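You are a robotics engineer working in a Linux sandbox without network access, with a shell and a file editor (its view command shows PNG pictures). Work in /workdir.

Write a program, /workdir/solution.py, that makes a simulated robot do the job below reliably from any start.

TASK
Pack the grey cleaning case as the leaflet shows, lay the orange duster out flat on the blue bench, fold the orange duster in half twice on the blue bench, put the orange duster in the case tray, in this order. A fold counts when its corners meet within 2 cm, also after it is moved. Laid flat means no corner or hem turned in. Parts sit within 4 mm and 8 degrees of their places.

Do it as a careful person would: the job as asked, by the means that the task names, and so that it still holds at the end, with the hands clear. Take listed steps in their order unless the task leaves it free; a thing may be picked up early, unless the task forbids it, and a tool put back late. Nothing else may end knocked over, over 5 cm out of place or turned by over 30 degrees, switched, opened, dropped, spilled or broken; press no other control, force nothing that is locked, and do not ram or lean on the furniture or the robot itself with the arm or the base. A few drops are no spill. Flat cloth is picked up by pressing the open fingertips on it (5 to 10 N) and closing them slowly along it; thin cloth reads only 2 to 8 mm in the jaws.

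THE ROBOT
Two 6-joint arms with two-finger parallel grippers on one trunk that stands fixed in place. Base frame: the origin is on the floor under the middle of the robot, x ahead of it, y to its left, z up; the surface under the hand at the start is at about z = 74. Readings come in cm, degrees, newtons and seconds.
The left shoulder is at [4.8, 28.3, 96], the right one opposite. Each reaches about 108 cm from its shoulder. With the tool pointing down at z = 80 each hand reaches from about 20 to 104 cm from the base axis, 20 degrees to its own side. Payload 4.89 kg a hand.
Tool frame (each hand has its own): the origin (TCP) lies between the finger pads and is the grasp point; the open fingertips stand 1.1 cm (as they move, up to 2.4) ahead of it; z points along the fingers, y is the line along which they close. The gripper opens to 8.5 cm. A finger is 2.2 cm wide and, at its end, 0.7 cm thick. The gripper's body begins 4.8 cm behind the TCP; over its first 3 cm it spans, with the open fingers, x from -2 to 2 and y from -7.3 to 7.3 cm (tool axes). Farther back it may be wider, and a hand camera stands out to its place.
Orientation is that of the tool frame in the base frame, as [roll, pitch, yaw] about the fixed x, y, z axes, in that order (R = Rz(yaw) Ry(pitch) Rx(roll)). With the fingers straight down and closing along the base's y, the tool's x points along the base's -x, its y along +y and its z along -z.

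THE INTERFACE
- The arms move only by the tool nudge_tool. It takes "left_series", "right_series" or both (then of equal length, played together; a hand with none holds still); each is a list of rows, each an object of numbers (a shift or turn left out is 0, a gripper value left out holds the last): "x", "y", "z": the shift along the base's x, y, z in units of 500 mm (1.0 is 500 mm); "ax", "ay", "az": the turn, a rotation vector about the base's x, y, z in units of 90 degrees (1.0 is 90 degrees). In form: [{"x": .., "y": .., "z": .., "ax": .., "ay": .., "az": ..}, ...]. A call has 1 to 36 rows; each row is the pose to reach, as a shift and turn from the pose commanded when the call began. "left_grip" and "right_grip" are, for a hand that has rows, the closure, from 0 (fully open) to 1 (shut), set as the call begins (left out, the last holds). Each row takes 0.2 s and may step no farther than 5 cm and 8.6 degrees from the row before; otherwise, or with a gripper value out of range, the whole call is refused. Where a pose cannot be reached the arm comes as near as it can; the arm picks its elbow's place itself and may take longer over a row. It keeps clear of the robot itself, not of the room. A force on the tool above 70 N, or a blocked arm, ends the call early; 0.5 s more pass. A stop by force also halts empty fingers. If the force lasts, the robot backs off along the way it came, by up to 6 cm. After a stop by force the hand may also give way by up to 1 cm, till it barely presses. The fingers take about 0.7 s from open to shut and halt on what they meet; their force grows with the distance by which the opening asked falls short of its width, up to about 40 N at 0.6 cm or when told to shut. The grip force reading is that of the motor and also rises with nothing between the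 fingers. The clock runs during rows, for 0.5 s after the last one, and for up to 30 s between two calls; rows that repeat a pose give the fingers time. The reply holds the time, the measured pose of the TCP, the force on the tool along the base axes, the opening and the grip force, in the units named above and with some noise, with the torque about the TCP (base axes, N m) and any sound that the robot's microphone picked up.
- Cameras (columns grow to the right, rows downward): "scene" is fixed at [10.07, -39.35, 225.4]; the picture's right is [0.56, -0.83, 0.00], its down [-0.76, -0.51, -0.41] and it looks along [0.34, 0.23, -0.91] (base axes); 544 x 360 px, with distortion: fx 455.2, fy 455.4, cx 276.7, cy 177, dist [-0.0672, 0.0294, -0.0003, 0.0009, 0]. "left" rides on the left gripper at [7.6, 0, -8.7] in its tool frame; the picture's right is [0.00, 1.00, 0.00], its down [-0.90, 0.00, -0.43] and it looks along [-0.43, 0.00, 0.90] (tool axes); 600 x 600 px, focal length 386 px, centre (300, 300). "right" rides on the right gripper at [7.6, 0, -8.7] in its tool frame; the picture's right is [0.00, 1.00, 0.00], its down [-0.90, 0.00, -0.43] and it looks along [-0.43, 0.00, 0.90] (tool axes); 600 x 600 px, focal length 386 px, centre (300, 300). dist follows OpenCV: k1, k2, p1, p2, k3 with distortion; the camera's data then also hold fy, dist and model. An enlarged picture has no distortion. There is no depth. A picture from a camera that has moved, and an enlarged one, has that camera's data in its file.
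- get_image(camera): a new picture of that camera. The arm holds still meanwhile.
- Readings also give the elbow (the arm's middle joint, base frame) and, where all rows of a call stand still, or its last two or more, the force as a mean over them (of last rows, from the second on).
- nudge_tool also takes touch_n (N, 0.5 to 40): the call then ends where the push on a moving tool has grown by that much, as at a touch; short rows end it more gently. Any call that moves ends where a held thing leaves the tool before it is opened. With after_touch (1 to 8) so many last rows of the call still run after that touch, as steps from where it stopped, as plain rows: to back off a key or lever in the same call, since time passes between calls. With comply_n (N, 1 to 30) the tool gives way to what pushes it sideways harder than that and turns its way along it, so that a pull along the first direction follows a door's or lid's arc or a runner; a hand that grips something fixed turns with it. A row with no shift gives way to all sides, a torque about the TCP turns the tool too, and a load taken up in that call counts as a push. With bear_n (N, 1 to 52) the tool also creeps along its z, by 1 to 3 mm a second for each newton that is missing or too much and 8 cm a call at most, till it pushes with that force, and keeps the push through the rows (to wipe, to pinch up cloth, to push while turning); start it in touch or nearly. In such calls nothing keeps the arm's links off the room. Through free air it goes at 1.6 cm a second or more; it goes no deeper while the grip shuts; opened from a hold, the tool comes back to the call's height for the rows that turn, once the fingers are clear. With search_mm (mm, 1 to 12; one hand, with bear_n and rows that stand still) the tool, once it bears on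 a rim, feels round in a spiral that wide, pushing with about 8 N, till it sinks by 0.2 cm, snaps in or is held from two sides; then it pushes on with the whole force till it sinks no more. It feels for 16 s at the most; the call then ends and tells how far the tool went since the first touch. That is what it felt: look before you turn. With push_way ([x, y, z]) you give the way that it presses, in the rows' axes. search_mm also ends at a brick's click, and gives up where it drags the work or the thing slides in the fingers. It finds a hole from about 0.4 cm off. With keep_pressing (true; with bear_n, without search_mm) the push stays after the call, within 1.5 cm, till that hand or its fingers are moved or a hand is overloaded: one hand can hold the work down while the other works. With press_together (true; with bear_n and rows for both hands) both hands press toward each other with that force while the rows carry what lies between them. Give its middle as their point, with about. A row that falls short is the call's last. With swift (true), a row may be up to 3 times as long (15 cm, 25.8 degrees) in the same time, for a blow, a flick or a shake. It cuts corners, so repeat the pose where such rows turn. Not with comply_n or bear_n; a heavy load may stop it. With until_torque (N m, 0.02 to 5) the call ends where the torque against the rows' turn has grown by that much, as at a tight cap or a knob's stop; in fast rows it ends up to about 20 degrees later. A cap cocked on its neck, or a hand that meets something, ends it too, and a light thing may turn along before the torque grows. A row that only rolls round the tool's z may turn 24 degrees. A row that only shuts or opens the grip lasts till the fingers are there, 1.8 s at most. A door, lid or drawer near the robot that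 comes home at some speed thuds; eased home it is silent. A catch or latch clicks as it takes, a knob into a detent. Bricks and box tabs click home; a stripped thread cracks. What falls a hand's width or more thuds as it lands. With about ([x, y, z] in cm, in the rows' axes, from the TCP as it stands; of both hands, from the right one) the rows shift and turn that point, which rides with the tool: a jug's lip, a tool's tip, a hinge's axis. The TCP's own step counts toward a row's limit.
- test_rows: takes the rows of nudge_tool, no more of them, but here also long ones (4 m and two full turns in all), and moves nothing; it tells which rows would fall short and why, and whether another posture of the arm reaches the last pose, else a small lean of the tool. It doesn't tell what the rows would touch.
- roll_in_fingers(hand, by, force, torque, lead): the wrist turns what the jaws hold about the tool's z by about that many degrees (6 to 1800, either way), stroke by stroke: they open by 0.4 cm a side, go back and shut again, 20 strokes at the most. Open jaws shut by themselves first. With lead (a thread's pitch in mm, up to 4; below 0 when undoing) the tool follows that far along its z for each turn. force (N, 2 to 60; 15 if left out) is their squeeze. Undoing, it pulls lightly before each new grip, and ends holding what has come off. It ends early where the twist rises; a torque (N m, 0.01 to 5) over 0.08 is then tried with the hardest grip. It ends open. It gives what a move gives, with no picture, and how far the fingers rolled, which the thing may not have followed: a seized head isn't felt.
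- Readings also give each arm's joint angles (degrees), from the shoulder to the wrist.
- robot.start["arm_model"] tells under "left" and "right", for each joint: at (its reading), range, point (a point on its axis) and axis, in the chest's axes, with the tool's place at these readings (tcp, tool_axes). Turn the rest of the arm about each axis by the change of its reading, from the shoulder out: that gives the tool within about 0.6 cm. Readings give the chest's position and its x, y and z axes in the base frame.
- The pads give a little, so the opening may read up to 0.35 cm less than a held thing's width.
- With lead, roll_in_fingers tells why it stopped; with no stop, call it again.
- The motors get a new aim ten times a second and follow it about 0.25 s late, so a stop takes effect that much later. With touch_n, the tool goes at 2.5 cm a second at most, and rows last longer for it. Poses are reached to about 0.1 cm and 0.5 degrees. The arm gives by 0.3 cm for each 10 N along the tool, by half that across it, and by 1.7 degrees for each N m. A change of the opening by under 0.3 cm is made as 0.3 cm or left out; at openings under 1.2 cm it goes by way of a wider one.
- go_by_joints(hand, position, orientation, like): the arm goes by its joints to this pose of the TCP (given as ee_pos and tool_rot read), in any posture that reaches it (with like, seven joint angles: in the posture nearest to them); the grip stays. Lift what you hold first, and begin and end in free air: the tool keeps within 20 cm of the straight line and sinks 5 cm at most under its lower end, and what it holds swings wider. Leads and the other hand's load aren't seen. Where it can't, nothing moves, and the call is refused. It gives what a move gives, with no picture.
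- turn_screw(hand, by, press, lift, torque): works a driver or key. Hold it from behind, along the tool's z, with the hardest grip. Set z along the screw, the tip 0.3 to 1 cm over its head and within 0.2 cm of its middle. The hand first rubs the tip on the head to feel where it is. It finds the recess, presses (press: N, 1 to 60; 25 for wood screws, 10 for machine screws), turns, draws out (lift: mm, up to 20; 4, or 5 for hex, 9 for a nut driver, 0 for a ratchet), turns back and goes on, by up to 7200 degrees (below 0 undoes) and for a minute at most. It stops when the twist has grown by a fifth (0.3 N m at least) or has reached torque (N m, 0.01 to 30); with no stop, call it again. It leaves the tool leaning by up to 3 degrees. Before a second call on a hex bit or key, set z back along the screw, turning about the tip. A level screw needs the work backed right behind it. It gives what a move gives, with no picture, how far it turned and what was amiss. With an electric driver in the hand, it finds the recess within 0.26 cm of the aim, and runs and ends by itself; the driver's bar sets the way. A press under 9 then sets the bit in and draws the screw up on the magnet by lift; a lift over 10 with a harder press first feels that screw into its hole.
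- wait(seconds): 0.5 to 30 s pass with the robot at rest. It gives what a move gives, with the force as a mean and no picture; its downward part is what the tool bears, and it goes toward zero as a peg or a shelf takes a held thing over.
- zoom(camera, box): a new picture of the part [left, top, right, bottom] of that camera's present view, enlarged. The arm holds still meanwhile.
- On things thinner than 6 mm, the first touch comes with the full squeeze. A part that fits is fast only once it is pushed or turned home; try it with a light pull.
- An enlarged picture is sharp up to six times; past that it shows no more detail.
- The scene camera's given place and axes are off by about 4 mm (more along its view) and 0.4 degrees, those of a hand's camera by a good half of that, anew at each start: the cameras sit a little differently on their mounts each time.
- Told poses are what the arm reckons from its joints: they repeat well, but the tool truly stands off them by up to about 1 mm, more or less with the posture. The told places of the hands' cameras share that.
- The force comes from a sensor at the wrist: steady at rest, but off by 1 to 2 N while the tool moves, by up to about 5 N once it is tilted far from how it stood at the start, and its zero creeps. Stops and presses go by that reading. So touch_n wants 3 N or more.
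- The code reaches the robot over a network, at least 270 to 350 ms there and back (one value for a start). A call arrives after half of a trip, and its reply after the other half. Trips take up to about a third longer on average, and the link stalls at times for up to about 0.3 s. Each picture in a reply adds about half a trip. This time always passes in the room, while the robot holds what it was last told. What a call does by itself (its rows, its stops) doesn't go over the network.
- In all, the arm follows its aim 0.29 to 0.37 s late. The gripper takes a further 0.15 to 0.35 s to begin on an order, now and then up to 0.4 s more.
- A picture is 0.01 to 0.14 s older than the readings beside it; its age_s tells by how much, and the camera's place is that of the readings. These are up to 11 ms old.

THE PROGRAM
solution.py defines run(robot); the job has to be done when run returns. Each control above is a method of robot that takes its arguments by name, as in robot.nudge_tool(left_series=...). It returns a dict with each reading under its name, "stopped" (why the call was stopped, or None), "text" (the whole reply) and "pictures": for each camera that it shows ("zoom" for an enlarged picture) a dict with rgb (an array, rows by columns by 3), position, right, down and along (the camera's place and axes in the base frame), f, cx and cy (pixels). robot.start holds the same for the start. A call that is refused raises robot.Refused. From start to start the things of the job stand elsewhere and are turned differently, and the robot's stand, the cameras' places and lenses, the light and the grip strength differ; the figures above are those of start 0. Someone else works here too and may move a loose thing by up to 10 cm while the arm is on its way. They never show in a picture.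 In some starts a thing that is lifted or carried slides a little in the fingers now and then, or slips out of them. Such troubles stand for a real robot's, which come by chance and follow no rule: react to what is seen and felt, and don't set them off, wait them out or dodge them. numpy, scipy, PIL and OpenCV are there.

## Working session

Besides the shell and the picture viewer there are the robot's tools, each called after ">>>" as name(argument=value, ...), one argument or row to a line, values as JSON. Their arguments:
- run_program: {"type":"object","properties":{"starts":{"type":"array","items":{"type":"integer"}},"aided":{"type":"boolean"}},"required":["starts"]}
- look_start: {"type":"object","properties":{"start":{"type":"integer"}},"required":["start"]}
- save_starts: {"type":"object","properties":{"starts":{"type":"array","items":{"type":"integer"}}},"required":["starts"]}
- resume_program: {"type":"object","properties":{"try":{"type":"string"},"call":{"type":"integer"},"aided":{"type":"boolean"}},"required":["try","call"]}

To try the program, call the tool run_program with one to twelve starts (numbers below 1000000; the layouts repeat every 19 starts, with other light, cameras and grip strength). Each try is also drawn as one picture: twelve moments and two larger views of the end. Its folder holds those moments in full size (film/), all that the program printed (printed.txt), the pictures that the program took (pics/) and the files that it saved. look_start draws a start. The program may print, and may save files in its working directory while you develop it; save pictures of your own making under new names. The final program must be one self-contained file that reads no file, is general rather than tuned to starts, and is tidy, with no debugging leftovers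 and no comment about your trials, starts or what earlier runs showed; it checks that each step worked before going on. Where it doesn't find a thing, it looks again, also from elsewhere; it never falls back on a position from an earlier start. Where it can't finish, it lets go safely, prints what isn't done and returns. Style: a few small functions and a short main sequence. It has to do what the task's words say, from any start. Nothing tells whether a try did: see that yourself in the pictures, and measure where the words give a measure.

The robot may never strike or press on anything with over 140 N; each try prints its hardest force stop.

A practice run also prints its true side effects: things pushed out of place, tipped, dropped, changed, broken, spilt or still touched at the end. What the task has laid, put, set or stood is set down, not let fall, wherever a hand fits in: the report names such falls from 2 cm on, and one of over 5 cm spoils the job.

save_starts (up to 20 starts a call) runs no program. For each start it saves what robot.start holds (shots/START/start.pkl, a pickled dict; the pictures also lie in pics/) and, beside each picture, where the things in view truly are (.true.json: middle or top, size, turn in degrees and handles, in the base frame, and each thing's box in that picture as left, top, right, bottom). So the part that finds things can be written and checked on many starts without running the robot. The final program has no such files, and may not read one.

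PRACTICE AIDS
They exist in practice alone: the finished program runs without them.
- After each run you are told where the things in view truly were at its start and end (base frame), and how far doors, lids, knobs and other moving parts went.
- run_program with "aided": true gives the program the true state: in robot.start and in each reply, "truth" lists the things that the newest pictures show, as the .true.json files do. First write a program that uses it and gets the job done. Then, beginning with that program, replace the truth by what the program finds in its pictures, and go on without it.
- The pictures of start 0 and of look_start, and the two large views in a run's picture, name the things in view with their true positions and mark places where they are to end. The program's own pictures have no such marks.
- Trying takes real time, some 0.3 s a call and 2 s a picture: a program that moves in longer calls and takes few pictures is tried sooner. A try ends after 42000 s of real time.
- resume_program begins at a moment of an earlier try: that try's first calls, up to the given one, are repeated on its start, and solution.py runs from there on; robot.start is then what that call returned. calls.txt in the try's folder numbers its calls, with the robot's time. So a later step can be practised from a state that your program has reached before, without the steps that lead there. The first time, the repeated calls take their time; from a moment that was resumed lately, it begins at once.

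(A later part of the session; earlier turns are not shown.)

>>> run_program(
  starts=[0,1,2,3,4,5,6,7,8,9,10,11],
  aided=true,
)

```text
start 0: the program ran to its end; ended at 488 s after 141 calls; force stops 0; side effects: none; picture: runs/005_start0/film.png
truly, at the start (base frame, cm): contact cleaner can middle [36.7, 38.3, 80.2], turned 99.0 degrees; swab tube middle [36.3, 12.9, 78.4], turned 127.0 degrees; polish jar middle [40.7, -2.4, 76.7], turned -133.0 degrees; dusting brush middle [48.4, 22.5, 74.8], turned -128.0 degrees; spirit bottle middle [43.9, 13.0, 78.1], turned -72.0 degrees; dial oil vial middle [49.8, -7.9, 77.9], turned -105.0 degrees; orange duster middle [60.5, 20.9, 75.8], its own corners [[56.3, 20.9, 74.1], [57.4, 9.4, 74.7], [54.6, 17.8, 76.2], [69.0, 28.7, 74.1]], 22% lying open; blue bench top [69.8, -13.5, 74.0], turned -90.0 degrees; case tray top [49.7, -44.0, 74.4], turned -90.0 degrees; grey cleaning case middle [53.3, -44.0, 75.8], turned -90.0 degrees; leaflet middle [87.8, -42.9, 87.3], turned -101.0 degrees
truly, at the end (base frame, cm): contact cleaner can middle [68.8, -34.6, 80.8], turned 97.0 degrees; swab tube middle [63.4, -39.8, 78.8], turned 122.0 degrees; polish jar middle [40.7, -2.4, 76.7], turned -133.0 degrees; dusting brush middle [48.4, 22.5, 74.8], turned -128.0 degrees; spirit bottle middle [43.9, 13.0, 78.1], turned -72.0 degrees; dial oil vial middle [49.8, -7.9, 77.9], turned -105.0 degrees; orange duster middle [60.5, 20.9, 75.8], its own corners [[56.3, 20.9, 74.1], [57.4, 9.4, 74.7], [54.6, 17.8, 76.2], [69.0, 28.7, 74.1]], 22% lying open; blue bench top [69.8, -13.5, 74.0], turned -90.0 degrees; case tray top [54.4, -43.2, 74.4], turned -94.0 degrees
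not done: the swab tube is not packed

start 1: the program ran to its end; ended at 374 s after 166 calls; force stops 0; side effects: none; picture: runs/005_start1/film.png
truly, at the start (base frame, cm): contact cleaner can middle [49.5, 24.0, 80.2], turned -93.0 degrees; swab tube middle [60.4, 14.9, 78.4], turned -42.0 degrees; polish jar middle [41.0, 25.6, 76.7], turned 8.0 degrees; dusting brush middle [50.6, 35.9, 74.8], turned -91.0 degrees; spirit bottle middle [42.7, 39.6, 78.1], turned -165.0 degrees; dial oil vial middle [40.6, 17.8, 77.9], turned -119.0 degrees; orange duster middle [66.6, 31.3, 76.0], its own corners [[61.9, 30.1, 74.1], [69.9, 23.9, 74.1], [62.1, 25.6, 79.4], [71.8, 44.1, 74.3]], 24% lying open; blue bench top [69.8, 1.5, 74.0], turned -90.0 degrees; case tray top [49.7, -29.0, 74.4], turned -90.0 degrees; grey cleaning case middle [53.3, -29.0, 75.8], turned -90.0 degrees; leaflet middle [86.7, -23.3, 87.3], turned -72.0 degrees
truly, at the end (base frame, cm): contact cleaner can middle [64.2, -19.2, 80.8], turned -124.0 degrees; swab tube middle [64.2, -23.9, 79.0], turned -42.0 degrees; polish jar middle [64.1, -28.3, 77.4], turned 10.0 degrees; dusting brush middle [64.2, -32.2, 80.7], turned -90.0 degrees; spirit bottle middle [64.2, -36.0, 78.7], turned -169.0 degrees; dial oil vial middle [40.6, 17.8, 77.9], turned -119.0 degrees; orange duster middle [66.6, 31.3, 76.0], its own corners [[61.9, 30.1, 74.1], [69.9, 23.9, 74.1], [62.1, 25.6, 79.4], [71.8, 44.1, 74.3]], 24% lying open; case tray top [50.3, -28.9, 74.4], turned -90.0 degrees; grey cleaning case middle [53.9, -28.9, 75.8], turned -90.0 degrees; leaflet middle [86.7, -23.3, 87.3], turned -72.0 degrees
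not done: the dial oil vial is not packed

start 2: the program ran to its end; ended at 428 s after 205 calls; force stops 0; side effects: none; picture: runs/005_start2/film.png
truly, at the start (base frame, cm): contact cleaner can middle [41.8, 33.7, 80.2], turned -60.0 degrees; swab tube middle [52.1, 53.0, 78.4], turned 15.0 degrees; polish jar middle [61.9, 11.4, 76.7], turned 29.0 degrees; dusting brush middle [47.6, 27.3, 74.8], turned -87.0 degrees; spirit bottle middle [54.4, 41.4, 78.1], turned -16.0 degrees; dial oil vial middle [40.9, 16.1, 77.9], turned -107.0 degrees; orange duster middle [67.4, 33.2, 76.5], its own corners [[62.6, 30.2, 74.1], [68.0, 20.8, 74.1], [62.4, 31.6, 79.4], [72.1, 44.1, 74.1]], 20% lying open; blue bench top [69.8, 1.5, 74.0], turned -90.0 degrees; case tray top [49.7, -29.0, 74.4], turned -90.0 degrees; grey cleaning case middle [53.3, -29.0, 75.8], turned -90.0 degrees; leaflet middle [85.0, -32.8, 87.3], turned -89.0 degrees
truly, at the end (base frame, cm): contact cleaner can middle [63.6, -19.8, 80.8], turned -105.0 degrees; swab tube middle [63.6, -24.4, 79.0], turned -75.0 degrees; polish jar middle [63.8, -28.7, 77.4], turned 30.0 degrees; dusting brush middle [63.6, -32.8, 80.7], turned -90.0 degrees; spirit bottle middle [63.8, -36.4, 78.7], turned -47.0 degrees; dial oil vial middle [40.9, 16.1, 77.9], turned -107.0 degrees; orange duster middle [67.4, 33.2, 76.5], its own corners [[62.6, 30.2, 74.1], [68.0, 20.8, 74.1], [62.4, 31.6, 79.4], [72.1, 44.1, 74.1]], 20% lying open; blue bench top [69.8, 1.5, 74.0], turned -90.0 degrees; grey cleaning case middle [53.4, -29.5, 75.8], turned -90.0 degrees; leaflet middle [85.0, -32.8, 87.3], turned -89.0 degrees
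not done: the dial oil vial is not packed

start 3: the program ran to its end; ended at 407 s after 185 calls; force stops 0; side effects: none; picture: runs/005_start3/film.png
truly, at the start (base frame, cm): contact cleaner can middle [49.1, 33.6, 80.2], turned -89.0 degrees; swab tube middle [44.9, 0.9, 78.4], turned 133.0 degrees; polish jar middle [57.0, 7.4, 76.7], turned 74.0 degrees; dusting brush middle [56.8, 24.8, 74.8], turned -117.0 degrees; spirit bottle middle [50.3, 40.6, 78.1], turned 8.0 degrees; dial oil vial middle [51.6, 16.1, 77.9], turned -91.0 degrees; orange duster middle [69.6, 23.5, 76.1], its own corners [[65.3, 21.3, 74.1], [71.4, 15.5, 74.1], [63.8, 23.5, 74.7], [72.0, 34.8, 74.1]], 23% lying open; blue bench top [74.8, -3.5, 74.0], turned -90.0 degrees; case tray top [54.7, -34.0, 74.4], turned -90.0 degrees; grey cleaning case middle [58.3, -34.0, 75.8], turned -90.0 degrees; leaflet middle [87.1, -39.0, 87.3], turned -87.0 degrees
truly, at the end (base frame, cm): contact cleaner can middle [68.6, -24.5, 80.8], turned -90.0 degrees; swab tube middle [68.5, -29.1, 79.0], turned 130.0 degrees; polish jar middle [68.2, -33.2, 77.4], turned -55.0 degrees; dusting brush middle [68.2, -37.4, 80.7], turned -91.0 degrees; spirit bottle middle [61.5, -28.5, 78.5], turned 8.0 degrees; dial oil vial middle [49.5, 13.2, 74.9], turned -35.0 degrees; orange duster middle [69.6, 23.5, 76.1], its own corners [[65.3, 21.3, 74.1], [71.4, 15.5, 74.1], [63.8, 23.5, 74.7], [72.0, 34.8, 74.1]], 23% lying open; blue bench top [74.8, -3.5, 74.0], turned -90.0 degrees; case tray top [54.3, -33.7, 74.4], turned -91.0 degrees; leaflet middle [87.1, -39.0, 87.3], turned -87.0 degrees; grey cleaning case middle [57.9, -33.8, 75.8], turned -91.0 degrees
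not done: the spirit bottle is not packed

start 4: the program ran to its end; ended at 15 s after 8 calls; force stops 0; side effects: none; picture: runs/005_start4/film.png
truly, at the start (base frame, cm): contact cleaner can middle [41.2, 48.8, 80.2], turned 16.0 degrees; swab tube middle [57.1, 14.3, 78.4], turned 71.0 degrees; polish jar middle [53.2, 8.3, 76.7], turned 114.0 degrees; dusting brush middle [52.2, 35.9, 74.8], turned -76.0 degrees; spirit bottle middle [44.1, 38.8, 78.1], turned 20.0 degrees; dial oil vial middle [54.1, 27.3, 77.9], turned -90.0 degrees; orange duster middle [65.6, 38.1, 76.1], its own corners [[61.2, 39.3, 74.1], [64.4, 28.3, 74.1], [59.3, 35.7, 76.6], [73.4, 48.2, 74.5]], 20% lying open; blue bench top [69.8, 1.5, 74.0], turned -90.0 degrees; case tray top [49.7, -29.0, 74.4], turned -90.0 degrees; grey cleaning case middle [53.3, -29.0, 75.8], turned -90.0 degrees; leaflet middle [79.4, -28.3, 87.3], turned -91.0 degrees
truly, at the end (base frame, cm): contact cleaner can middle [41.2, 48.8, 80.2], turned 16.0 degrees; swab tube middle [57.1, 14.3, 78.4], turned 71.0 degrees; polish jar middle [53.2, 8.3, 76.7], turned 114.0 degrees; dusting brush middle [52.2, 35.9, 74.8], turned -76.0 degrees; spirit bottle middle [44.1, 38.8, 78.1], turned 20.0 degrees; dial oil vial middle [54.1, 27.3, 77.9], turned -90.0 degrees; orange duster middle [65.6, 38.1, 76.1], its own corners [[61.2, 39.3, 74.1], [64.4, 28.3, 74.1], [59.3, 35.7, 76.6], [73.4, 48.2, 74.5]], 20% lying open; blue bench top [69.8, 1.5, 74.0], turned -90.0 degrees; case tray top [49.7, -29.0, 74.4], turned -90.0 degrees; grey cleaning case middle [53.3, -29.0, 75.8], turned -90.0 degrees; leaflet middle [79.4, -28.3, 87.3], turned -91.0 degrees
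not done: the case is not in sight

start 5: the program ran to its end; ended at 411 s after 184 calls; force stops 0; side effects: ck can is still touched; picture: runs/005_start5/film.png
truly, at the start (base frame, cm): contact cleaner can middle [65.4, 51.2, 80.2], turned 158.0 degrees; swab tube middle [65.3, 19.1, 78.4], turned 90.0 degrees; polish jar middle [48.8, 25.1, 76.7], turned 86.0 degrees; dusting brush middle [54.9, 38.2, 74.8], turned -110.0 degrees; spirit bottle middle [63.1, 9.5, 78.1], turned -180.0 degrees; dial oil vial middle [65.3, 24.9, 77.9], turned -127.0 degrees; orange duster middle [72.8, 34.3, 76.2], its own corners [[67.3, 34.0, 74.1], [72.2, 23.7, 74.1], [67.5, 34.7, 78.0], [78.5, 45.2, 74.1]], 20% lying open; blue bench top [79.8, 1.5, 74.0], turned -90.0 degrees; case tray top [59.7, -29.0, 74.4], turned -90.0 degrees; grey cleaning case middle [63.3, -29.0, 75.8], turned -90.0 degrees; leaflet middle [92.7, -29.9, 87.3], turned -95.0 degrees
truly, at the end (base frame, cm): contact cleaner can middle [73.9, -19.0, 80.8], turned 83.0 degrees; swab tube middle [73.8, -23.6, 79.0], turned 89.0 degrees; polish jar middle [74.0, -28.0, 77.4], turned 79.0 degrees; dusting brush middle [73.9, -32.0, 80.7], turned -90.0 degrees; spirit bottle middle [74.0, -35.5, 78.7], turned -179.0 degrees; dial oil vial middle [65.3, 24.9, 77.9], turned -127.0 degrees; orange duster middle [72.8, 34.3, 76.2], its own corners [[67.3, 34.0, 74.1], [72.2, 23.7, 74.1], [67.5, 34.7, 78.0], [78.5, 45.2, 74.1]], 20% lying open; blue bench top [79.8, 1.5, 74.0], turned -90.0 degrees; case tray top [60.0, -28.6, 74.4], turned -90.0 degrees; grey cleaning case middle [63.6, -28.6, 75.8], turned -90.0 degrees; leaflet middle [92.7, -29.9, 87.3], turned -95.0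 degrees
not done: the dial oil vial is not packed

start 6: the program ran to its end; ended at 425 s after 179 calls; force stops 0; side effects: none; picture: runs/005_start6/film.png
truly, at the start (base frame, cm): contact cleaner can middle [70.4, 41.8, 80.2], turned 47.0 degrees; swab tube middle [66.6, 11.9, 78.4], turned 165.0 degrees; polish jar middle [56.5, 39.6, 76.7], turned -58.0 degrees; dusting brush middle [69.3, 27.7, 74.8], turned -85.0 degrees; spirit bottle middle [58.3, 20.2, 78.1], turned -130.0 degrees; dial oil vial middle [63.1, 1.7, 77.9], turned -122.0 degrees; orange duster middle [79.5, 34.2, 76.2], its own corners [[73.8, 33.9, 74.1], [78.8, 23.9, 74.1], [74.2, 30.8, 76.8], [86.4, 45.2, 74.1]], 23% lying open; blue bench top [84.8, -3.5, 74.0], turned -90.0 degrees; case tray top [64.7, -34.0, 74.4], turned -90.0 degrees; grey cleaning case middle [68.3, -34.0, 75.8], turned -90.0 degrees
truly, at the end (base frame, cm): contact cleaner can middle [78.8, -24.4, 80.8], turned 152.0 degrees; swab tube middle [78.8, -29.1, 79.0], turned 168.0 degrees; polish jar middle [78.9, -33.3, 77.4], turned -101.0 degrees; dusting brush middle [70.8, -36.2, 76.8], turned 89.0 degrees; spirit bottle middle [58.3, 20.2, 78.1], turned -130.0 degrees; dial oil vial middle [63.1, 1.7, 77.9], turned -122.0 degrees; orange duster middle [79.5, 34.2, 76.2], its own corners [[73.8, 33.9, 74.1], [78.8, 23.9, 74.1], [74.2, 30.8, 76.8], [86.4, 45.2, 74.1]], 23% lying open; blue bench top [84.8, -3.5, 74.0], turned -90.0 degrees; case tray top [64.9, -34.2, 74.4], turned -89.0 degrees; grey cleaning case middle [68.5, -34.2, 75.8], turned -89.0 degrees; leaflet middle [99.9, -34.1, 87.3], turned -96.0 degrees
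not done: the dusting brush is not packed

start 7: the program ran to its end; ended at 402 s after 204 calls; force stops 3, the hardest at 94 N; side effects: ck can is still touched; picture: runs/005_start7/film.png
truly, at the start (base frame, cm): contact cleaner can middle [44.6, 37.1, 80.2], turned 149.0 degrees; swab tube middle [46.9, 2.7, 78.4], turned -166.0 degrees; polish jar middle [62.2, 43.2, 76.7], turned -166.0 degrees; dusting brush middle [54.9, 20.3, 74.8], turned -118.0 degrees; spirit bottle middle [54.6, 6.5, 78.1], turned 24.0 degrees; dial oil vial middle [46.7, 14.8, 77.9], turned -79.0 degrees; orange duster middle [64.7, 29.7, 75.8], its own corners [[59.8, 30.9, 74.1], [63.5, 21.6, 74.1], [65.0, 20.3, 76.6], [71.5, 43.4, 74.1]], 26% lying open; blue bench top [74.8, -3.5, 74.0], turned -90.0 degrees; case tray top [54.7, -34.0, 74.4], turned -90.0 degrees; grey cleaning case middle [58.3, -34.0, 75.8], turned -90.0 degrees; leaflet middle [88.5, -29.1, 87.3], turned -94.0 degrees
truly, at the end (base frame, cm): contact cleaner can middle [70.1, -25.5, 80.9], turned 143.0 degrees; swab tube middle [69.8, -29.9, 79.0], turned -168.0 degrees; polish jar middle [69.7, -34.2, 77.3], turned 177.0 degrees; dusting brush middle [69.6, -38.2, 80.7], turned -91.0 degrees; spirit bottle middle [69.5, -41.9, 78.7], turned 21.0 degrees; orange duster middle [64.7, 29.7, 75.8], its own corners [[59.8, 30.9, 74.1], [63.5, 21.6, 74.1], [65.0, 20.3, 76.5], [71.5, 43.4, 74.1]], 26% lying open; blue bench top [74.8, -3.5, 74.0], turned -90.0 degrees; case tray top [55.8, -34.6, 74.4], turned -91.0 degrees; grey cleaning case middle [59.4, -34.7, 75.8], turned -91.0 degrees; leaflet middle [88.5, -29.1, 87.3], turned -94.0 degrees
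not done: the dial oil vial is not packed

start 8: the program ran to its end; ended at 533 s after 149 calls; force stops 0; side effects: none; picture: runs/005_start8/film.png
truly, at the start (base frame, cm): contact cleaner can middle [57.0, 30.1, 80.2], turned 4.0 degrees; swab tube middle [57.6, 1.8, 78.4], turned -130.0 degrees; polish jar middle [56.9, 40.9, 76.7], turned 18.0 degrees; dusting brush middle [65.6, 30.0, 74.8], turned -78.0 degrees; spirit bottle middle [71.0, 39.5, 78.1], turned 9.0 degrees; dial oil vial middle [58.2, -4.0, 77.9], turned -83.0 degrees; orange duster middle [79.9, 22.9, 75.6], its own corners [[75.7, 23.4, 74.1], [78.6, 13.8, 74.1], [72.0, 23.4, 74.1], [89.0, 33.4, 74.1]], 23% lying open; blue bench top [84.8, -8.5, 74.0], turned -90.0 degrees; case tray top [64.7, -39.0, 74.4], turned -90.0 degrees
truly, at the end (base frame, cm): contact cleaner can middle [78.6, -29.4, 80.8], turned 13.0 degrees; swab tube middle [72.6, -34.0, 78.8], turned -126.0 degrees; polish jar middle [56.9, 40.9, 76.7], turned 18.0 degrees; dusting brush middle [65.6, 30.0, 74.8], turned -78.0 degrees; spirit bottle middle [71.0, 39.5, 78.1], turned 9.0 degrees; dial oil vial middle [58.2, -4.0, 77.9], turned -83.0 degrees; orange duster middle [79.9, 22.9, 75.6], its own corners [[75.7, 23.4, 74.1], [78.6, 13.8, 74.1], [72.0, 23.4, 74.1], [89.0, 33.4, 74.1]], 23% lying open; blue bench top [84.8, -8.5, 74.0], turned -90.0 degrees; case tray top [64.7, -39.0, 74.4], turned -90.0 degrees
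not done: the swab tube is not packed

start 9: the program ran to its end; ended at 95 s after 56 calls; force stops 0; side effects: none; picture: runs/005_start9/film.png
truly, at the start (base frame, cm): contact cleaner can middle [37.2, 42.9, 80.2], turned -151.0 degrees; swab tube middle [47.3, 30.1, 78.4], turned 97.0 degrees; polish jar middle [48.7, -7.9, 76.7], turned -124.0 degrees; dusting brush middle [36.9, 19.3, 74.8], turned -76.0 degrees; spirit bottle middle [40.2, 3.6, 78.1], turned 159.0 degrees; dial oil vial middle [36.3, -4.8, 77.9], turned -75.0 degrees; orange duster middle [63.4, 23.4, 75.8], its own corners [[58.1, 24.2, 74.1], [58.5, 13.0, 74.3], [62.9, 25.0, 76.2], [71.5, 34.2, 74.2]], 26% lying open; blue bench top [64.8, -8.5, 74.0], turned -90.0 degrees; case tray top [44.7, -39.0, 74.4], turned -90.0 degrees; grey cleaning case middle [48.3, -39.0, 75.8], turned -90.0 degrees; leaflet middle [79.0, -42.1, 87.3], turned -78.0 degrees
truly, at the end (base frame, cm): contact cleaner can middle [37.2, 42.9, 80.2], turned -151.0 degrees; swab tube middle [47.3, 30.1, 78.4], turned 97.0 degrees; polish jar middle [48.7, -7.9, 76.7], turned -124.0 degrees; dusting brush middle [36.9, 19.3, 74.8], turned -76.0 degrees; spirit bottle middle [40.2, 3.6, 78.1], turned 159.0 degrees; dial oil vial middle [36.3, -4.8, 77.9], turned -75.0 degrees; orange duster middle [63.4, 23.4, 75.8], its own corners [[58.1, 24.2, 74.1], [58.5, 13.0, 74.3], [62.9, 25.0, 76.2], [71.5, 34.2, 74.2]], 26% lying open; blue bench top [64.8, -8.5, 74.0], turned -90.0 degrees; case tray top [44.7, -39.0, 74.4], turned -90.0 degrees
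not done: the contact cleaner can is not packed

start 10: the program ran to its end; ended at 267 s after 132 calls; force stops 0; side effects: none; picture: runs/005_start10/film.png
truly, at the start (base frame, cm): contact cleaner can middle [56.8, 49.0, 80.2], turned 7.0 degrees; swab tube middle [69.9, 5.6, 78.4], turned -34.0 degrees; polish jar middle [63.2, 19.3, 76.7], turned -94.0 degrees; dusting brush middle [61.7, 30.0, 74.8], turned -69.0 degrees; spirit bottle middle [49.0, 36.6, 78.1], turned 24.0 degrees; dial oil vial middle [62.4, 13.0, 77.9], turned -126.0 degrees; orange duster middle [75.5, 38.8, 75.8], its own corners [[70.4, 38.0, 74.1], [75.0, 27.7, 74.1], [69.8, 33.9, 75.5], [83.6, 49.5, 74.7]], 26% lying open; blue bench top [79.8, 1.5, 74.0], turned -90.0 degrees; case tray top [59.7, -29.0, 74.4], turned -90.0 degrees; grey cleaning case middle [63.3, -29.0, 75.8], turned -90.0 degrees; leaflet middle [92.5, -30.9, 87.3], turned -100.0 degrees
truly, at the end (base frame, cm): contact cleaner can middle [73.6, -19.3, 80.8], turned 98.0 degrees; swab tube middle [73.6, -24.0, 79.0], turned -34.0 degrees; polish jar middle [73.7, -28.3, 77.4], turned -98.0 degrees; dusting brush middle [61.7, 30.0, 74.8], turned -69.0 degrees; spirit bottle middle [49.0, 36.6, 78.1], turned 24.0 degrees; dial oil vial middle [60.9, 9.8, 74.9], turned 155.0 degrees; orange duster middle [75.5, 38.8, 75.8], its own corners [[70.4, 38.0, 74.1], [75.0, 27.7, 74.1], [69.8, 33.9, 75.5], [83.6, 49.5, 74.7]], 26% lying open; blue bench top [79.8, 1.5, 74.0], turned -90.0 degrees; case tray top [59.7, -29.0, 74.4], turned -90.0 degrees; grey cleaning case middle [63.3, -29.0, 75.8], turned -90.0 degrees; leaflet middle [92.5, -30.9, 87.3], turned -100.0 degrees
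not done: the dusting brush is not packed

start 11: the program ran to its end; ended at 546 s after 149 calls; force stops 0; side effects: none; picture: runs/005_start11/film.png
truly, at the start (base frame, cm): contact cleaner can middle [53.3, 28.5, 80.2], turned 115.0 degrees; swab tube middle [57.6, -3.9, 78.4], turned -156.0 degrees; polish jar middle [53.9, 8.9, 76.7], turned 18.0 degrees; dusting brush middle [62.6, 19.9, 74.8], turned -67.0 degrees; spirit bottle middle [69.9, 38.0, 78.1], turned 137.0 degrees; dial oil vial middle [56.1, -8.8, 77.9], turned -98.0 degrees; orange duster middle [75.5, 21.9, 76.3], its own corners [[70.4, 20.7, 74.1], [76.4, 11.8, 74.1], [75.9, 14.3, 79.2], [80.3, 35.0, 74.1]], 22% lying open; blue bench top [79.8, -13.5, 74.0], turned -90.0 degrees; case tray top [59.7, -44.0, 74.4], turned -90.0 degrees; grey cleaning case middle [63.3, -44.0, 75.8], turned -90.0 degrees; leaflet middle [94.7, -38.6, 87.3], turned -78.0 degrees
truly, at the end (base frame, cm): contact cleaner can middle [73.6, -34.5, 80.8], turned 101.0 degrees; swab tube middle [62.8, -38.5, 75.7], turned -94.0 degrees; polish jar middle [53.9, 8.9, 76.7], turned 18.0 degrees; dusting brush middle [62.6, 19.9, 74.8], turned -67.0 degrees; spirit bottle middle [69.9, 38.0, 78.1], turned 137.0 degrees; dial oil vial middle [56.1, -8.8, 77.9], turned -98.0 degrees; orange duster middle [75.5, 21.9, 76.3], its own corners [[70.4, 20.7, 74.1], [76.4, 11.8, 74.1], [75.9, 14.3, 79.2], [80.3, 35.0, 74.1]], 22% lying open; blue bench top [79.8, -13.5, 74.0], turned -90.0 degrees; case tray top [59.7, -44.0, 74.4], turned -90.0 degrees
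not done: the swab tube is not packed
```

```bash
cd /workdir; ls runs/005_start0; for i in 0 1; do echo "== $i"; grep -v "find " runs/005_start$i/log.txt | cut -c1-330 | head -42; done
```

```text
calls.txt
film
film.png
log.txt
pics
printed.txt
solution.py
texts.txt
truth.jsonl
== 0
[18s #10 r18] calibration [ -0.059   0.187  -0.191  -0.098   0.27   -0.203  53.394 -44.022  -0.198] 0.01481099709882733 -0.00804939767494438 713
[23s #13 r33] grasp right (90, 0)
[31s #15 r40] close look 0.54 [36.83 38.28 80.22  0.  ]
[38s #18 r46] gripped 4.03 18.5 [-0.06769383  0.0203382   0.0075    ]
[46s #21 r57] case [ 53.4  -44.05  -0.2 ] 0.26
[52s #24 r65] lowered [-0.03 -0.07  1.32] [-0.8, -0.5, 0.6]
[60s #29 r76] grasp right (90, 0)
[68s #31 r82] close look 0.71 [36.46 12.93 78.4   0.  ]
[76s #34 r89] gripped 2.64 19.2 [-0.03128357 -0.02837101 -0.026     ]
[84s #37 r99] case [ 53.42 -44.03  -0.21] 0.29
[89s #40 r105] lowered [0.06 0.11 4.76] [-0.2, -0.6, 0.3]
[94s #41 r111] STOP stopped in row 3 (right hand): it sank and bears again, or is held from two sides; the commanded pose is now the measured one
[94s #41 r111] searched [0.02 0.08 2.17] clock: 93.8
left_ee_pos: [46.02, 50.05, 116.02]
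left_tool_rot: [180.0, 0.0, -180.0]
left_force: [0.2, 0.0, 0.1]
left_mean force: [0.19, -0.18, 0.21]
left_wrist_torque: [0.01, 0.01, -0.04]
left_finger_gap: 8.52
left_gripper_force: 0.1
left_joint angles: [-30.5, -14.3, 0.0, 99.9, 85.5, 90.0, -30.5]
left_elbow: [-2.7, 35.98, 137.19]
right_ee_pos: [63.69, -38.96, 85.19]
right_tool_rot: [179.7, -0.1, -
[94s #41 r111] FAILED: the swab tube did not go into its socket stopped in row 3 (right hand): it sank and bears again, or is held from two sides; the commanded pose is now the measured one 8.52 2.64
[130s #55 r207] FAILED: the swab tube is not in sight None 8.52 8.52
[187s #69 r306] FAILED: the swab tube is not in sight None 8.52 8.52
[240s #83 r407] FAILED: the swab tube is not in sight None 8.52 8.52
[301s #97 r522] FAILED: the swab tube is not in sight None 8.52 8.52
[356s #111 r605] FAILED: the swab tube is not in sight None 8.52 8.52
[410s #125 r690] FAILED: the swab tube is not in sight None 8.52 8.52
[463s #139 r780] FAILED: the swab tube is not in sight None 8.52 8.52
== 1
[18s #10 r18] calibration [-3.9000e-02  1.1200e-01  2.7800e-01  1.4000e-02  7.0000e-03 -6.5000e-02
  5.3473e+01 -2.9005e+01 -2.7000e-01] 0.01377994959818277 -0.0113639336878273 719
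[23s #13 r29] grasp right (120, 0)
[32s #15 r36] close look 0.71 [49.67 24.   80.22  0.  ]
[38s #18 r41] gripped 4.03 18.6 [-0.03528702  0.04284767 -0.0025    ]
[44s #21 r49] case [ 53.43 -29.03  -0.27] 0.25
[51s #24 r57] lowered [-0.03  0.03  0.29] [-0.2, -0.3, 0.8]
[59s #29 r71] grasp right (90, 0)
[67s #31 r77] close look 0.89 [60.53 14.91 78.4   0.  ]
[74s #34 r83] gripped 2.69 18.2 [ 0.04073383 -0.03681606  0.104     ]
[79s #37 r89] case [ 53.45 -29.01  -0.24] 0.29
[86s #40 r96] lowered [-0.02  0.02  0.26] [-0.3, -0.1, 1.0]
[94s #45 r111] grasp right (90, 0)
[102s #47 r118] close look 0.52 [41.16 25.68 76.75  0.  ]
[109s #50 r123] gripped 4.12 17.6 [-0.02298866 -0.00148158  0.008     ]
[114s #53 r131] case [ 53.49 -28.99  -0.26] 0.24
[120s #56 r137] lowered [ 0.03 -0.06  3.1 ] [0.4, -0.1, -0.7]
[139s #57 r168] searched [-0.17  0.5   0.01] clock: 139.2
left_ee_pos: [46.02, 49.96, 116.03]
left_tool_rot: [180.0, 0.1, 180.0]
left_force: [0.0, -0.2, 0.0]
left_mean force: [-0.06, -0.08, 0.26]
left_wrist_torque: [0.02, 0.0, 0.01]
left_finger_gap: 8.51
left_gripper_force: 0.1
left_joint angles: [-30.5, -14.4, 0.0, 99.9, 85.6, 89.9, -30.5]
left_elbow: [-2.69, 36.12, 137.17]
right_ee_pos: [63.6, -27.83, 80.24]
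right_tool_rot: [-179.6, -0.1, 
[148s #62 r180] grasp left (-90.00000000000001, 2.5)
[155s #64 r186] close look 0.78 [ 50.72  35.33  74.8  -90.75]
[162s #67 r191] gripped 1.2 17.3 [-0.07173326 -0.00745332  0.        ]
[179s #72 r209] handed 1.2 [-1.8, 1.0, 0.1] [-2.5, 2.2, 1.3]
[193s #79 r227] case [ 53.35 -28.4   -1.96] 0.3
[200s #82 r234] lowered [0.03 0.   0.86] [-0.6, 0.3, 1.0]
[208s #87 r243] grasp right (90, 0)
[213s #89 r247] close look 0.56 [42.91 39.69 78.1   0.  ]
[221s #92 r253] gripped 3.33 11.7 [0.02315711 0.04326376 0.035     ]
[227s #95 r263] case [ 53.4  -28.38  -1.98] 0.3
[233s #98 r269] lowered [-0.02 -0.02  3.09] [-0.3, -0.1, -1.1]
[253s #99 r309] searched [ 0.53 -0.13 -0.53] clock: 252.8
left_ee_pos: [45.99, 50.03, 116.02]
```

```bash
cd /workdir && for i in 0 1 2 3 5 6 7 8 10 11; do echo "== $i"; grep -E "^\[" runs/005_start$i/log.txt | grep -E "calib|lowered|searched|STOP|FAILED|case " | grep -v "find case" | sed -e 's/; the commanded pose.*measured one//' -e 's/ r[0-9]*\]/]/' -e 's/clock.*//' | awk '!(/not in sight/ && s++)' | cut -c1-150 | head -34; done
```

```text
== 0
[18s #10] calibration [ -0.059   0.187  -0.191  -0.098   0.27   -0.203  53.394 -44.022  -0.198] 0.01481099709882733 -0.00804939767494438 713
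[46s #21] case [ 53.4  -44.05  -0.2 ] 0.26
[52s #24] lowered [-0.03 -0.07  1.32] [-0.8, -0.5, 0.6]
[84s #37] case [ 53.42 -44.03  -0.21] 0.29
[89s #40] lowered [0.06 0.11 4.76] [-0.2, -0.6, 0.3]
[94s #41] STOP stopped in row 3 (right hand): it sank and bears again, or is held from two sides
[94s #41] searched [0.02 0.08 2.17] 
[94s #41] FAILED: the swab tube did not go into its socket stopped in row 3 (right hand): it sank and bears again, or is held from two sides 8.52 2.64
[130s #55] FAILED: the swab tube is not in sight None 8.52 8.52
== 1
[18s #10] calibration [-3.9000e-02  1.1200e-01  2.7800e-01  1.4000e-02  7.0000e-03 -6.5000e-02
[44s #21] case [ 53.43 -29.03  -0.27] 0.25
[51s #24] lowered [-0.03  0.03  0.29] [-0.2, -0.3, 0.8]
[79s #37] case [ 53.45 -29.01  -0.24] 0.29
[86s #40] lowered [-0.02  0.02  0.26] [-0.3, -0.1, 1.0]
[114s #53] case [ 53.49 -28.99  -0.26] 0.24
[120s #56] lowered [ 0.03 -0.06  3.1 ] [0.4, -0.1, -0.7]
[139s #57] searched [-0.17  0.5   0.01] 
[193s #79] case [ 53.35 -28.4   -1.96] 0.3
[200s #82] lowered [0.03 0.   0.86] [-0.6, 0.3, 1.0]
[227s #95] case [ 53.4  -28.38  -1.98] 0.3
[233s #98] lowered [-0.02 -0.02  3.09] [-0.3, -0.1, -1.1]
[253s #99] searched [ 0.53 -0.13 -0.53] 
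[272s #108] FAILED: something is in the way at the dial oil vial stopped in row 1 (left hand): the force on the tool changed by as much as was asked; 
[278s #113] FAILED: the dial oil vial is out of reach None 8.51 8.51
[294s #122] FAILED: something is in the way at the dial oil vial stopped in row 1 (left hand): the force on the tool changed by as much as was asked; 
[316s #132] FAILED: the dial oil vial is not in the left hand None 0.81 8.51
[333s #141] FAILED: something is in the way at the dial oil vial stopped in row 1 (left hand): the force on the tool changed by as much as was asked; 
[339s #146] FAILED: the dial oil vial is out of reach None 8.51 8.51
[356s #155] FAILED: something is in the way at the dial oil vial stopped in row 1 (left hand): the force on the tool changed by as much as was asked; 
[373s #164] FAILED: something is in the way at the dial oil vial stopped in row 1 (left hand): the force on the tool changed by as much as was asked; 
== 2
[18s #10] calibration [-7.0000e-02 -4.5000e-02  1.2300e-01  1.0000e-01  1.7600e-01  2.1900e-01
[45s #21] case [ 5.331e+01 -2.912e+01 -4.000e-02] 0.26
[52s #24] lowered [0.04 0.04 0.31] [0.4, 0.4, 0.2]
[112s #49] case [ 5.333e+01 -2.911e+01 -4.000e-02] 0.29
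[119s #52] lowered [0.01 0.02 0.27] [-0.2, 0.1, -0.5]
[146s #65] case [ 53.34 -29.08  -0.06] 0.25
[153s #68] lowered [ 0.08 -0.05  0.27] [-0.1, -0.4, 0.3]
[169s #75] FAILED: the dusting brush is no longer where it was None 8.51 8.51
[221s #97] case [ 53.33 -29.06  -0.08] 0.3
[227s #100] lowered [0.01 0.02 0.62] [-0.2, 0.0, 0.4]
[235s #105] FAILED: the spirit bottle is out of reach None 8.47 8.51
[286s #130] case [ 53.33 -29.05  -0.11] 0.3
[293s #133] lowered [ 0.   -0.03  0.25] [0.4, -0.2, -1.4]
[314s #143] FAILED: the dial oil vial is not in the left hand None 0.72 8.47
[325s #150] FAILED: the dial oil vial is no longer where it was None 8.51 8.47
[344s #160] FAILED: the dial oil vial is not in the left hand None 0.87 8.47
[364s #170] FAILED: the dial oil vial is not in the left hand None 0.87 8.47
[383s #180] FAILED: the dial oil vial is not in the left hand None 0.84 8.47
[396s #187] FAILED: the dial oil vial is no longer where it was None 8.51 8.47
[413s #196] FAILED: something is in the way at the dial oil vial stopped in row 1 (left hand): the force on the tool changed by as much as was asked; 
[427s #203] FAILED: the dial oil vial is no longer where it was None 8.47 8.47
== 3
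[18s #10] calibration [ 9.0000e-02  0.0000e+00 -1.6300e-01  2.0200e-01  1.8000e-01  4.7000e-02
[46s #21] case [ 58.32 -34.14  -0.26] 0.26
[53s #24] lowered [0.02 0.01 0.32] [0.3, -0.6, 0.3]
[82s #37] case [ 58.33 -34.1   -0.27] 0.3
[89s #40] lowered [0.01 0.02 0.29] [0.3, 0.4, 1.2]
[114s #51] STOP stopped in row 5 (right hand): the held thing left the tool
[114s #51] FAILED: the polish jar did not get where it was carried stopped in row 5 (right hand): the held thing left the tool 8.52 3.57
[137s #62] STOP stopped in row 11 (left hand): the held thing left the tool
[137s #62] FAILED: the polish jar did not get where it was carried stopped in row 11 (left hand): the held thing left the tool 3.69 8.52
[192s #84] case [ 58.34 -34.07  -0.28] 0.25
[198s #87] lowered [0.02 0.01 3.27] [0.1, 0.0, -0.9]
[217s #88] searched [-0.44  0.25  0.26] 
[274s #110] case [ 58.03 -33.88  -1.71] 0.3
[281s #113] lowered [0.05 0.02 0.92] [0.5, 0.1, 1.4]
[318s #130] FAILED: the spirit bottle is out of reach None 8.52 8.52
[342s #142] STOP stopped in row 8 (right hand): the held thing left the tool
[342s #142] FAILED: the spirit bottle did not get where it was carried stopped in row 8 (right hand): the held thing left the tool 8.52 3.0
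[359s #152] FAILED: the spirit bottle is no longer where it was None 8.52 8.52
[374s #163] FAILED: the spirit bottle is out of reach None 8.52 8.52
[382s #168] FAILED: the spirit bottle is out of reach None 8.52 8.52
[387s #173] FAILED: the spirit bottle is out of reach None 8.52 8.52
[405s #183] FAILED: the spirit bottle is no longer where it was None 8.52 8.52
== 5
[18s #10] calibration [ 5.9000e-02  2.9000e-02  1.2500e-01  4.6000e-02  1.6600e-01 -1.5500e-01
[77s #33] case [ 63.37 -29.15  -0.21] 0.26
[84s #36] lowered [0.04 0.01 0.29] [-0.1, 0.2, -0.2]
[114s #49] case [ 63.38 -29.14  -0.2 ] 0.29
[121s #52] lowered [-0.06  0.02  0.28] [-0.6, 0.5, 1.4]
[146s #63] STOP stopped in row 5 (right hand): the held thing left the tool
[146s #63] FAILED: the polish jar did not get where it was carried stopped in row 5 (right hand): the held thing left the tool 8.47 3.71
[173s #76] case [ 63.42 -29.08  -0.2 ] 0.25
[179s #79] lowered [ 0.03 -0.03  3.77] [-0.3, 0.3, -1.0]
[183s #80] STOP stopped in row 3 (right hand): it sank and bears again, or is held from two sides
[183s #80] searched [ 0.04 -0.04  0.89] 
[238s #102] case [ 63.49 -29.15  -0.25] 0.3
[245s #105] lowered [0.04 0.05 0.31] [-0.3, -0.2, 1.0]
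[274s #118] case [ 63.51 -29.16  -0.27] 0.3
[280s #121] lowered [0.01 0.03 3.09] [-0.3, 0.4, -1.6]
[299s #122] searched [0.2  0.54 0.19] 
[319s #131] FAILED: something is in the way at the dial oil vial stopped in row 1 (left hand): the force on the tool changed by as much as was asked; 
[325s #136] FAILED: the dial oil vial is out of reach None 8.53 8.53
[337s #143] FAILED: the dial oil vial is no longer where it was None 8.53 8.53
[354s #152] FAILED: something is in the way at the dial oil vial stopped in row 1 (left hand): the force on the tool changed by as much as was asked; 
[373s #161] FAILED: something is in the way at the dial oil vial stopped in row 1 (left hand): the force on the tool changed by as much as was asked; 
[379s #166] FAILED: the dial oil vial is out of reach None 8.53 8.53
[391s #173] FAILED: the dial oil vial is no longer where it was None 8.53 8.53
[409s #182] FAILED: something is in the way at the dial oil vial stopped in row 1 (left hand): the force on the tool changed by as much as was asked; 
== 6
[18s #10] calibration [-2.4000e-02 -3.7000e-02  7.6000e-02 -2.8000e-02  2.7100e-01  1.8900e-01
[76s #33] case [ 68.35 -33.96  -0.08] 0.26
[83s #36] lowered [ 0.01 -0.02  0.29] [-0.4, -0.5, 1.1]
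[112s #46] FAILED: the swab tube is not in the right hand None 8.47 2.62
[138s #59] case [ 68.37 -33.95  -0.09] 0.29
[145s #62] lowered [0.01 0.01 0.28] [-0.8, -0.7, 1.6]
[207s #87] case [ 68.36 -33.93  -0.09] 0.25
[214s #90] lowered [-0.01  0.04  0.29] [-0.3, -0.8, 1.2]
[259s #105] FAILED: the dusting brush is not in the right hand None 1.19 1.19
[310s #127] case [ 6.835e+01 -3.395e+01 -6.000e-02] 0.3
[316s #130] lowered [-0.05 -0.02  2.75] [-0.6, -0.7, 1.5]
[334s #131] searched [ 0.12 -0.53  2.45] 
[334s #131] FAILED: the dusting brush did not go into its socket None 4.03 1.65
[354s #142] FAILED: the dusting brush is out of reach None 8.47 8.5
[374s #150] FAILED: the dusting brush is out of reach None 8.47 8.5
[390s #157] FAILED: the dusting brush is no longer where it was None 8.47 8.5
[396s #162] FAILED: the dusting brush is out of reach None 8.47 8.5
[408s #170] FAILED: the dusting brush is out of reach None 8.47 8.5
[423s #177] FAILED: the dusting brush is no longer where it was None 8.47 8.5
== 7
[18s #10] calibration [ 9.3000e-02 -1.3000e-02 -2.7000e-02  8.3000e-02  3.1300e-01 -3.0000e-02
[45s #21] case [ 58.32 -34.04  -0.18] 0.26
[52s #24] lowered [-0.    0.06  0.29] [-0.5, 0.7, 0.6]
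[81s #37] case [ 58.31 -34.01  -0.18] 0.29
[88s #40] lowered [ 0.03 -0.1   0.29] [-0.2, -0.1, 0.9]
[147s #65] case [ 58.36 -34.    -0.21] 0.26
[154s #68] lowered [0.01 0.03 0.27] [0.2, -0.1, 1.1]
[170s #75] FAILED: the dusting brush is no longer where it was None 8.53 8.53
[222s #97] case [ 58.35 -33.98  -0.22] 0.3
[229s #100] lowered [ 0.04 -0.03  0.05] [-0.6, -0.3, 0.1]
[241s #108] FAILED: the spirit bottle is out of reach None 8.53 8.53
[247s #113] FAILED: the spirit bottle is out of reach None 8.53 8.53
[252s #118] FAILED: the spirit bottle is out of reach None 8.53 8.53
[278s #131] case [ 58.39 -33.97  -0.21] 0.3
[284s #134] lowered [-0.01  0.02  0.22] [-0.6, -0.1, 0.2]
[306s #144] FAILED: the dial oil vial is not in the left hand None 0.75 8.53
[320s #152] STOP stopped in row 5 (right hand): the force on the tool passed its limit at 82 N (the readings are from after the stop)
[321s #153] FAILED: something is in the way at the dial oil vial stopped in row 1 (right hand): the force on the tool changed by as much as was asked;
[340s #163] FAILED: the dial oil vial is not in the left hand None 0.71 8.53
[355s #171] STOP stopped in row 9 (left hand): the force on the tool passed its limit at 93 N (the readings are from after the stop)
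[356s #172] FAILED: something is in the way at the dial oil vial stopped in row 1 (left hand): the force on the tool changed by as much as was asked; 
[362s #179] FAILED: the dial oil vial is no longer where it was None 8.53 8.53
[373s #186] FAILED: the dial oil vial is no longer where it was None 8.53 8.53
[385s #193] FAILED: the dial oil vial is no longer where it was None 8.53 8.53
[399s #201] STOP stopped in row 9 (left hand): the force on the tool passed its limit at 94 N (the readings are from after the stop)
[401s #202] FAILED: something is in the way at the dial oil vial stopped in row 1 (left hand): the force on the tool changed by as much as was asked; 
== 8
[17s #10] calibration [  0.252  -0.136  -0.492   0.156   0.377  -0.297  68.347 -38.915  -0.223] 0.01657626878962704 -0.012220048024401362 700
[41s #19] STOP stopped in row 9 (right hand): the held thing left the tool
[41s #19] FAILED: the contact cleaner can did not get where it was carried stopped in row 9 (right hand): the held thing left the tool 8.51 3.64
[66s #32] case [ 68.35 -38.96  -0.27] 0.27
[72s #35] lowered [ 0.04 -0.03  0.27] [0.5, 0.5, 1.8]
[102s #48] case [ 68.38 -38.94  -0.24] 0.3
[104s #49] STOP stopped in row 1 (right hand): the held thing left the tool
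[104s #49] FAILED: the swab tube did not get where it was carried stopped in row 1 (right hand): the held thing left the tool 8.51 2.27
[142s #63] FAILED: the swab tube is not in sight None 8.51 8.51
== 10
[19s #10] calibration [-9.9000e-02 -2.2000e-02 -2.8700e-01 -2.2000e-02  1.7000e-01 -1.6600e-01
[42s #19] STOP stopped in row 6 (left hand): the held thing left the tool
[42s #19] FAILED: the contact cleaner can did not get where it was carried stopped in row 6 (left hand): the held thing left the tool 3.72 8.53
[95s #44] case [ 6.336e+01 -2.893e+01 -6.000e-02] 0.26
[102s #47] lowered [-0.05  0.04  0.3 ] [-0.1, 0.0, 1.2]
[130s #60] case [ 63.4  -28.93  -0.09] 0.3
[138s #63] lowered [-0.01  0.01  0.27] [-0.1, 0.3, 1.8]
[167s #76] case [ 63.41 -28.89  -0.09] 0.25
[175s #79] lowered [0.01 0.02 0.31] [-0.5, 0.2, 1.1]
[190s #86] FAILED: the dusting brush is no longer where it was None 8.53 8.53
[196s #91] FAILED: the dusting brush is out of reach None 8.53 8.53
[210s #99] FAILED: the dusting brush is out of reach None 8.53 8.53
[219s #104] FAILED: the dusting brush is out of reach None 8.53 8.53
[234s #111] FAILED: the dusting brush is no longer where it was None 8.53 8.53
[240s #116] FAILED: the dusting brush is out of reach None 8.53 8.53
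[256s #123] FAILED: the dusting brush is no longer where it was None 8.53 8.53
[265s #129] STOP stopped in row 11 (right hand): the arm was blocked (forearm on something outside)
[265s #130] FAILED: the dusting brush is no longer where it was stopped in row 11 (right hand): the arm was blocked (forearm on something outside) 8.5
== 11
[18s #10] calibration [ 1.2200e-01 -3.0000e-03 -3.9000e-02 -2.8900e-01  1.4300e-01  1.6600e-01
[40s #19] STOP stopped in row 5 (right hand): the held thing left the tool
[40s #19] FAILED: the contact cleaner can did not get where it was carried stopped in row 5 (right hand): the held thing left the tool 8.52 3.6
[67s #32] case [ 63.38 -44.08  -0.37] 0.26
[74s #35] lowered [ 0.05 -0.09  0.25] [-0.1, -1.2, 0.7]
[102s #48] case [ 63.4  -44.06  -0.37] 0.3
[104s #49] STOP stopped in row 1 (right hand): the held thing left the tool
[104s #49] FAILED: the swab tube did not get where it was carried stopped in row 1 (right hand): the held thing left the tool 8.52 2.23
[144s #63] FAILED: the swab tube is not in sight None 8.52 8.52
```

```bash
cd /workdir && for i in 1 2 10 9 4; do echo "== $i"; grep -E "^\[" runs/005_start$i/log.txt | grep -E "find (dial|dust|spirit|case)|close|FAILED|grasp" | sed -e 's/ r[0-9]*\]/]/' | cut -c1-110 | sed -n '1,16p'; done; ls runs/005_start1/pics | grep png | tr '\n' ' '
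```

```text
== 1
[3s #2] find case [ 53.41936565 -29.04226072  -0.17531656] 0.2799866497516632
[23s #13] find dusting brush 0.60 [51.  35.7 74.8 -0.  -1.   0. ]
[23s #13] find spirit bottle 0.64 [43.  39.5 78.1  0.   0.   1. ]
[23s #13] find dial oil vial 0.59 [ 34.2 -12.8  74.8   0.   -1.    0. ]
[23s #13] grasp right (120, 0)
[32s #15] close look 0.71 [49.67 24.   80.22  0.  ]
[59s #29] find dusting brush 0.63 [50.9 35.9 74.8 -0.  -1.   0. ]
[59s #29] find spirit bottle 0.61 [43.  39.4 78.1  0.   0.   1. ]
[59s #29] find dial oil vial 0.63 [ 62.7 -17.4  74.8   1.    0.    0. ]
[59s #29] grasp right (90, 0)
[67s #31] close look 0.89 [60.53 14.91 78.4   0.  ]
[94s #45] find dusting brush 0.64 [50.9 35.9 74.8 -0.  -1.   0. ]
[94s #45] find spirit bottle 0.63 [43.  39.4 78.1  0.   0.   1. ]
[94s #45] find dial oil vial 0.59 [ 34.1 -10.2  74.8   0.1  -1.    0. ]
[94s #45] grasp right (90, 0)
[102s #47] close look 0.52 [41.16 25.68 76.75  0.  ]
== 2
[3s #2] find case [ 53.3446613  -28.87562031  -0.1875011 ] 0.2809484004974365
[23s #13] find dusting brush 0.62 [47.8 27.1 74.8  0.1 -1.   0. ]
[23s #13] find spirit bottle 0.64 [96.8 64.3 75.7  1.  -0.1  0. ]
[23s #13] find dial oil vial 0.61 [34.1 -7.9 74.8  0.1  1.   0. ]
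[23s #13] grasp right (135, 0)
[32s #15] close look 0.64 [41.9  33.58 80.22  0.  ]
[60s #29] find dusting brush 0.59 [47.8 27.1 74.8  0.1 -1.   0. ]
[60s #29] find spirit bottle 0.65 [96.8 64.4 75.7  1.  -0.   0. ]
[60s #29] find dial oil vial 0.56 [ 66.  -17.5  77.9   0.    0.    1. ]
[60s #29] grasp right None
[67s #31] close look 0.94 [52.23 53.04 78.4   0.  ]
[90s #41] find dusting brush 0.39 [34.2  7.2 74.8 -0.  -1.   0. ]
[90s #41] find spirit bottle 0.54 [97.3 64.3 75.7  0.9 -0.4  0. ]
[90s #41] find dial oil vial 0.54 [ 66.3 -17.7  77.9   0.    0.    1. ]
[90s #41] grasp right (135, 0)
[99s #43] close look 0.93 [53.92 -7.03 78.4   0.  ]
== 10
[3s #2] find case [ 63.51427513 -28.6621059    0.09542439] 0.2640289068222046
[24s #13] find dusting brush 0.42 [ 44.3 -20.3  74.8  -0.   -1.    0. ]
[24s #13] find spirit bottle 0.59 [49.3 36.7 78.1  0.   0.   1. ]
[24s #13] find dial oil vial 0.60 [44.1 -7.6 74.8  0.  -1.   0. ]
[24s #13] grasp right None
[32s #15] close look 0.68 [56.85 49.17 80.22  0.  ]
[42s #19] FAILED: the contact cleaner can did not get where it was carried stopped in row 6 (left hand): the h
[46s #24] find dusting brush 0.55 [113.8  50.7  74.8  -0.    1.    0. ]
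[46s #24] find spirit bottle 0.66 [48.9 36.8 78.1  0.   0.   1. ]
[46s #24] find dial oil vial 0.56 [ 1.15e+02 -7.10e+00  7.48e+01 -1.00e-01  1.00e+00  0.00e+00]
[46s #24] grasp right None
[54s #26] close look 0.66 [56.94 49.11 80.22  0.  ]
[76s #36] find dusting brush 0.51 [114.   53.8  74.8   0.    1.    0. ]
[76s #36] find spirit bottle 0.64 [49.1 36.8 78.1  0.   0.   1. ]
[76s #36] find dial oil vial 0.52 [115.   -7.   74.8  -0.    1.    0. ]
[76s #36] grasp right (90, 0)
== 9
[3s #2] find case [ 48.19689479 -39.07065719   0.15120167] 0.27328479290008545
[24s #13] find dusting brush 0.53 [36.9 19.3 74.8  0.3 -1.   0. ]
[24s #13] find spirit bottle 0.46 [40.3  3.7 78.1  0.   0.   1. ]
[24s #13] find dial oil vial 0.59 [ 29.2 -17.1  74.8   0.   -1.    0. ]
[24s #13] grasp right None
[24s #13] FAILED: the contact cleaner can is out of reach None 8.51 8.51
[31s #18] find dusting brush 0.67 [ 99.8 -13.3  74.8  -0.   -1.    0. ]
[31s #18] find spirit bottle 0.51 [ 95.6 -25.1  78.1   0.    0.    1. ]
[31s #18] find dial oil vial 0.40 [ 75.2 -54.1  77.9   0.    0.    1. ]
[31s #18] grasp right None
[31s #18] FAILED: the contact cleaner can is out of reach None 8.51 8.51
[38s #23] find dusting brush 0.60 [36.9 19.3 74.8  0.3 -1.   0. ]
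[38s #23] find spirit bottle 0.41 [40.4  3.6 78.1  0.   0.   1. ]
[38s #23] find dial oil vial 0.58 [28.8 -4.  74.8  0.  -1.   0. ]
[38s #23] grasp right None
[38s #23] FAILED: the contact cleaner can is out of reach None 8.51 8.51
== 4
[3s #2] find case None 0
[6s #4] find case None 0
[10s #6] find case None 0
[14s #8] find case None 0
000_left.png 000_right.png 000_scene.png 002_right.png 005_zoom.png 007_zoom.png 010_zoom.png 012_zoom.png 015_left.png 016_right.png 019_zoom.png 027_zoom.png 036_left.png 037_right.png 040_zoom.png 047_zoom.png 057_left.png 058_right.png 061_zoom.png 068_zoom.png 079_left.png 080_right.png 082_zoom.png 101_zoom.png 109_left.png 110_right.png 113_zoom.png 120_zoom.png 129_left.png 130_right.png 133_zoom.png 136_left.png 137_right.png 139_left.png 140_right.png 141_left.png 142_right.png 145_left.png 146_right.png 148_zoom.png 151_left.png 152_right.png 155_left.png 156_right.png 158_zoom.png 162_left.png 163_right.png 166_left.png 167_right.png 169_zoom.png 172_left.png 173_right.png 176_left.png 177_right.png 178_left.png 179_right.png 181_left.png 182_right.png 185_zoom.png 188_left.png 189_right.png 191_left.png 192_right.png 194_zoom.png 198_left.png 199_right.png 
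```

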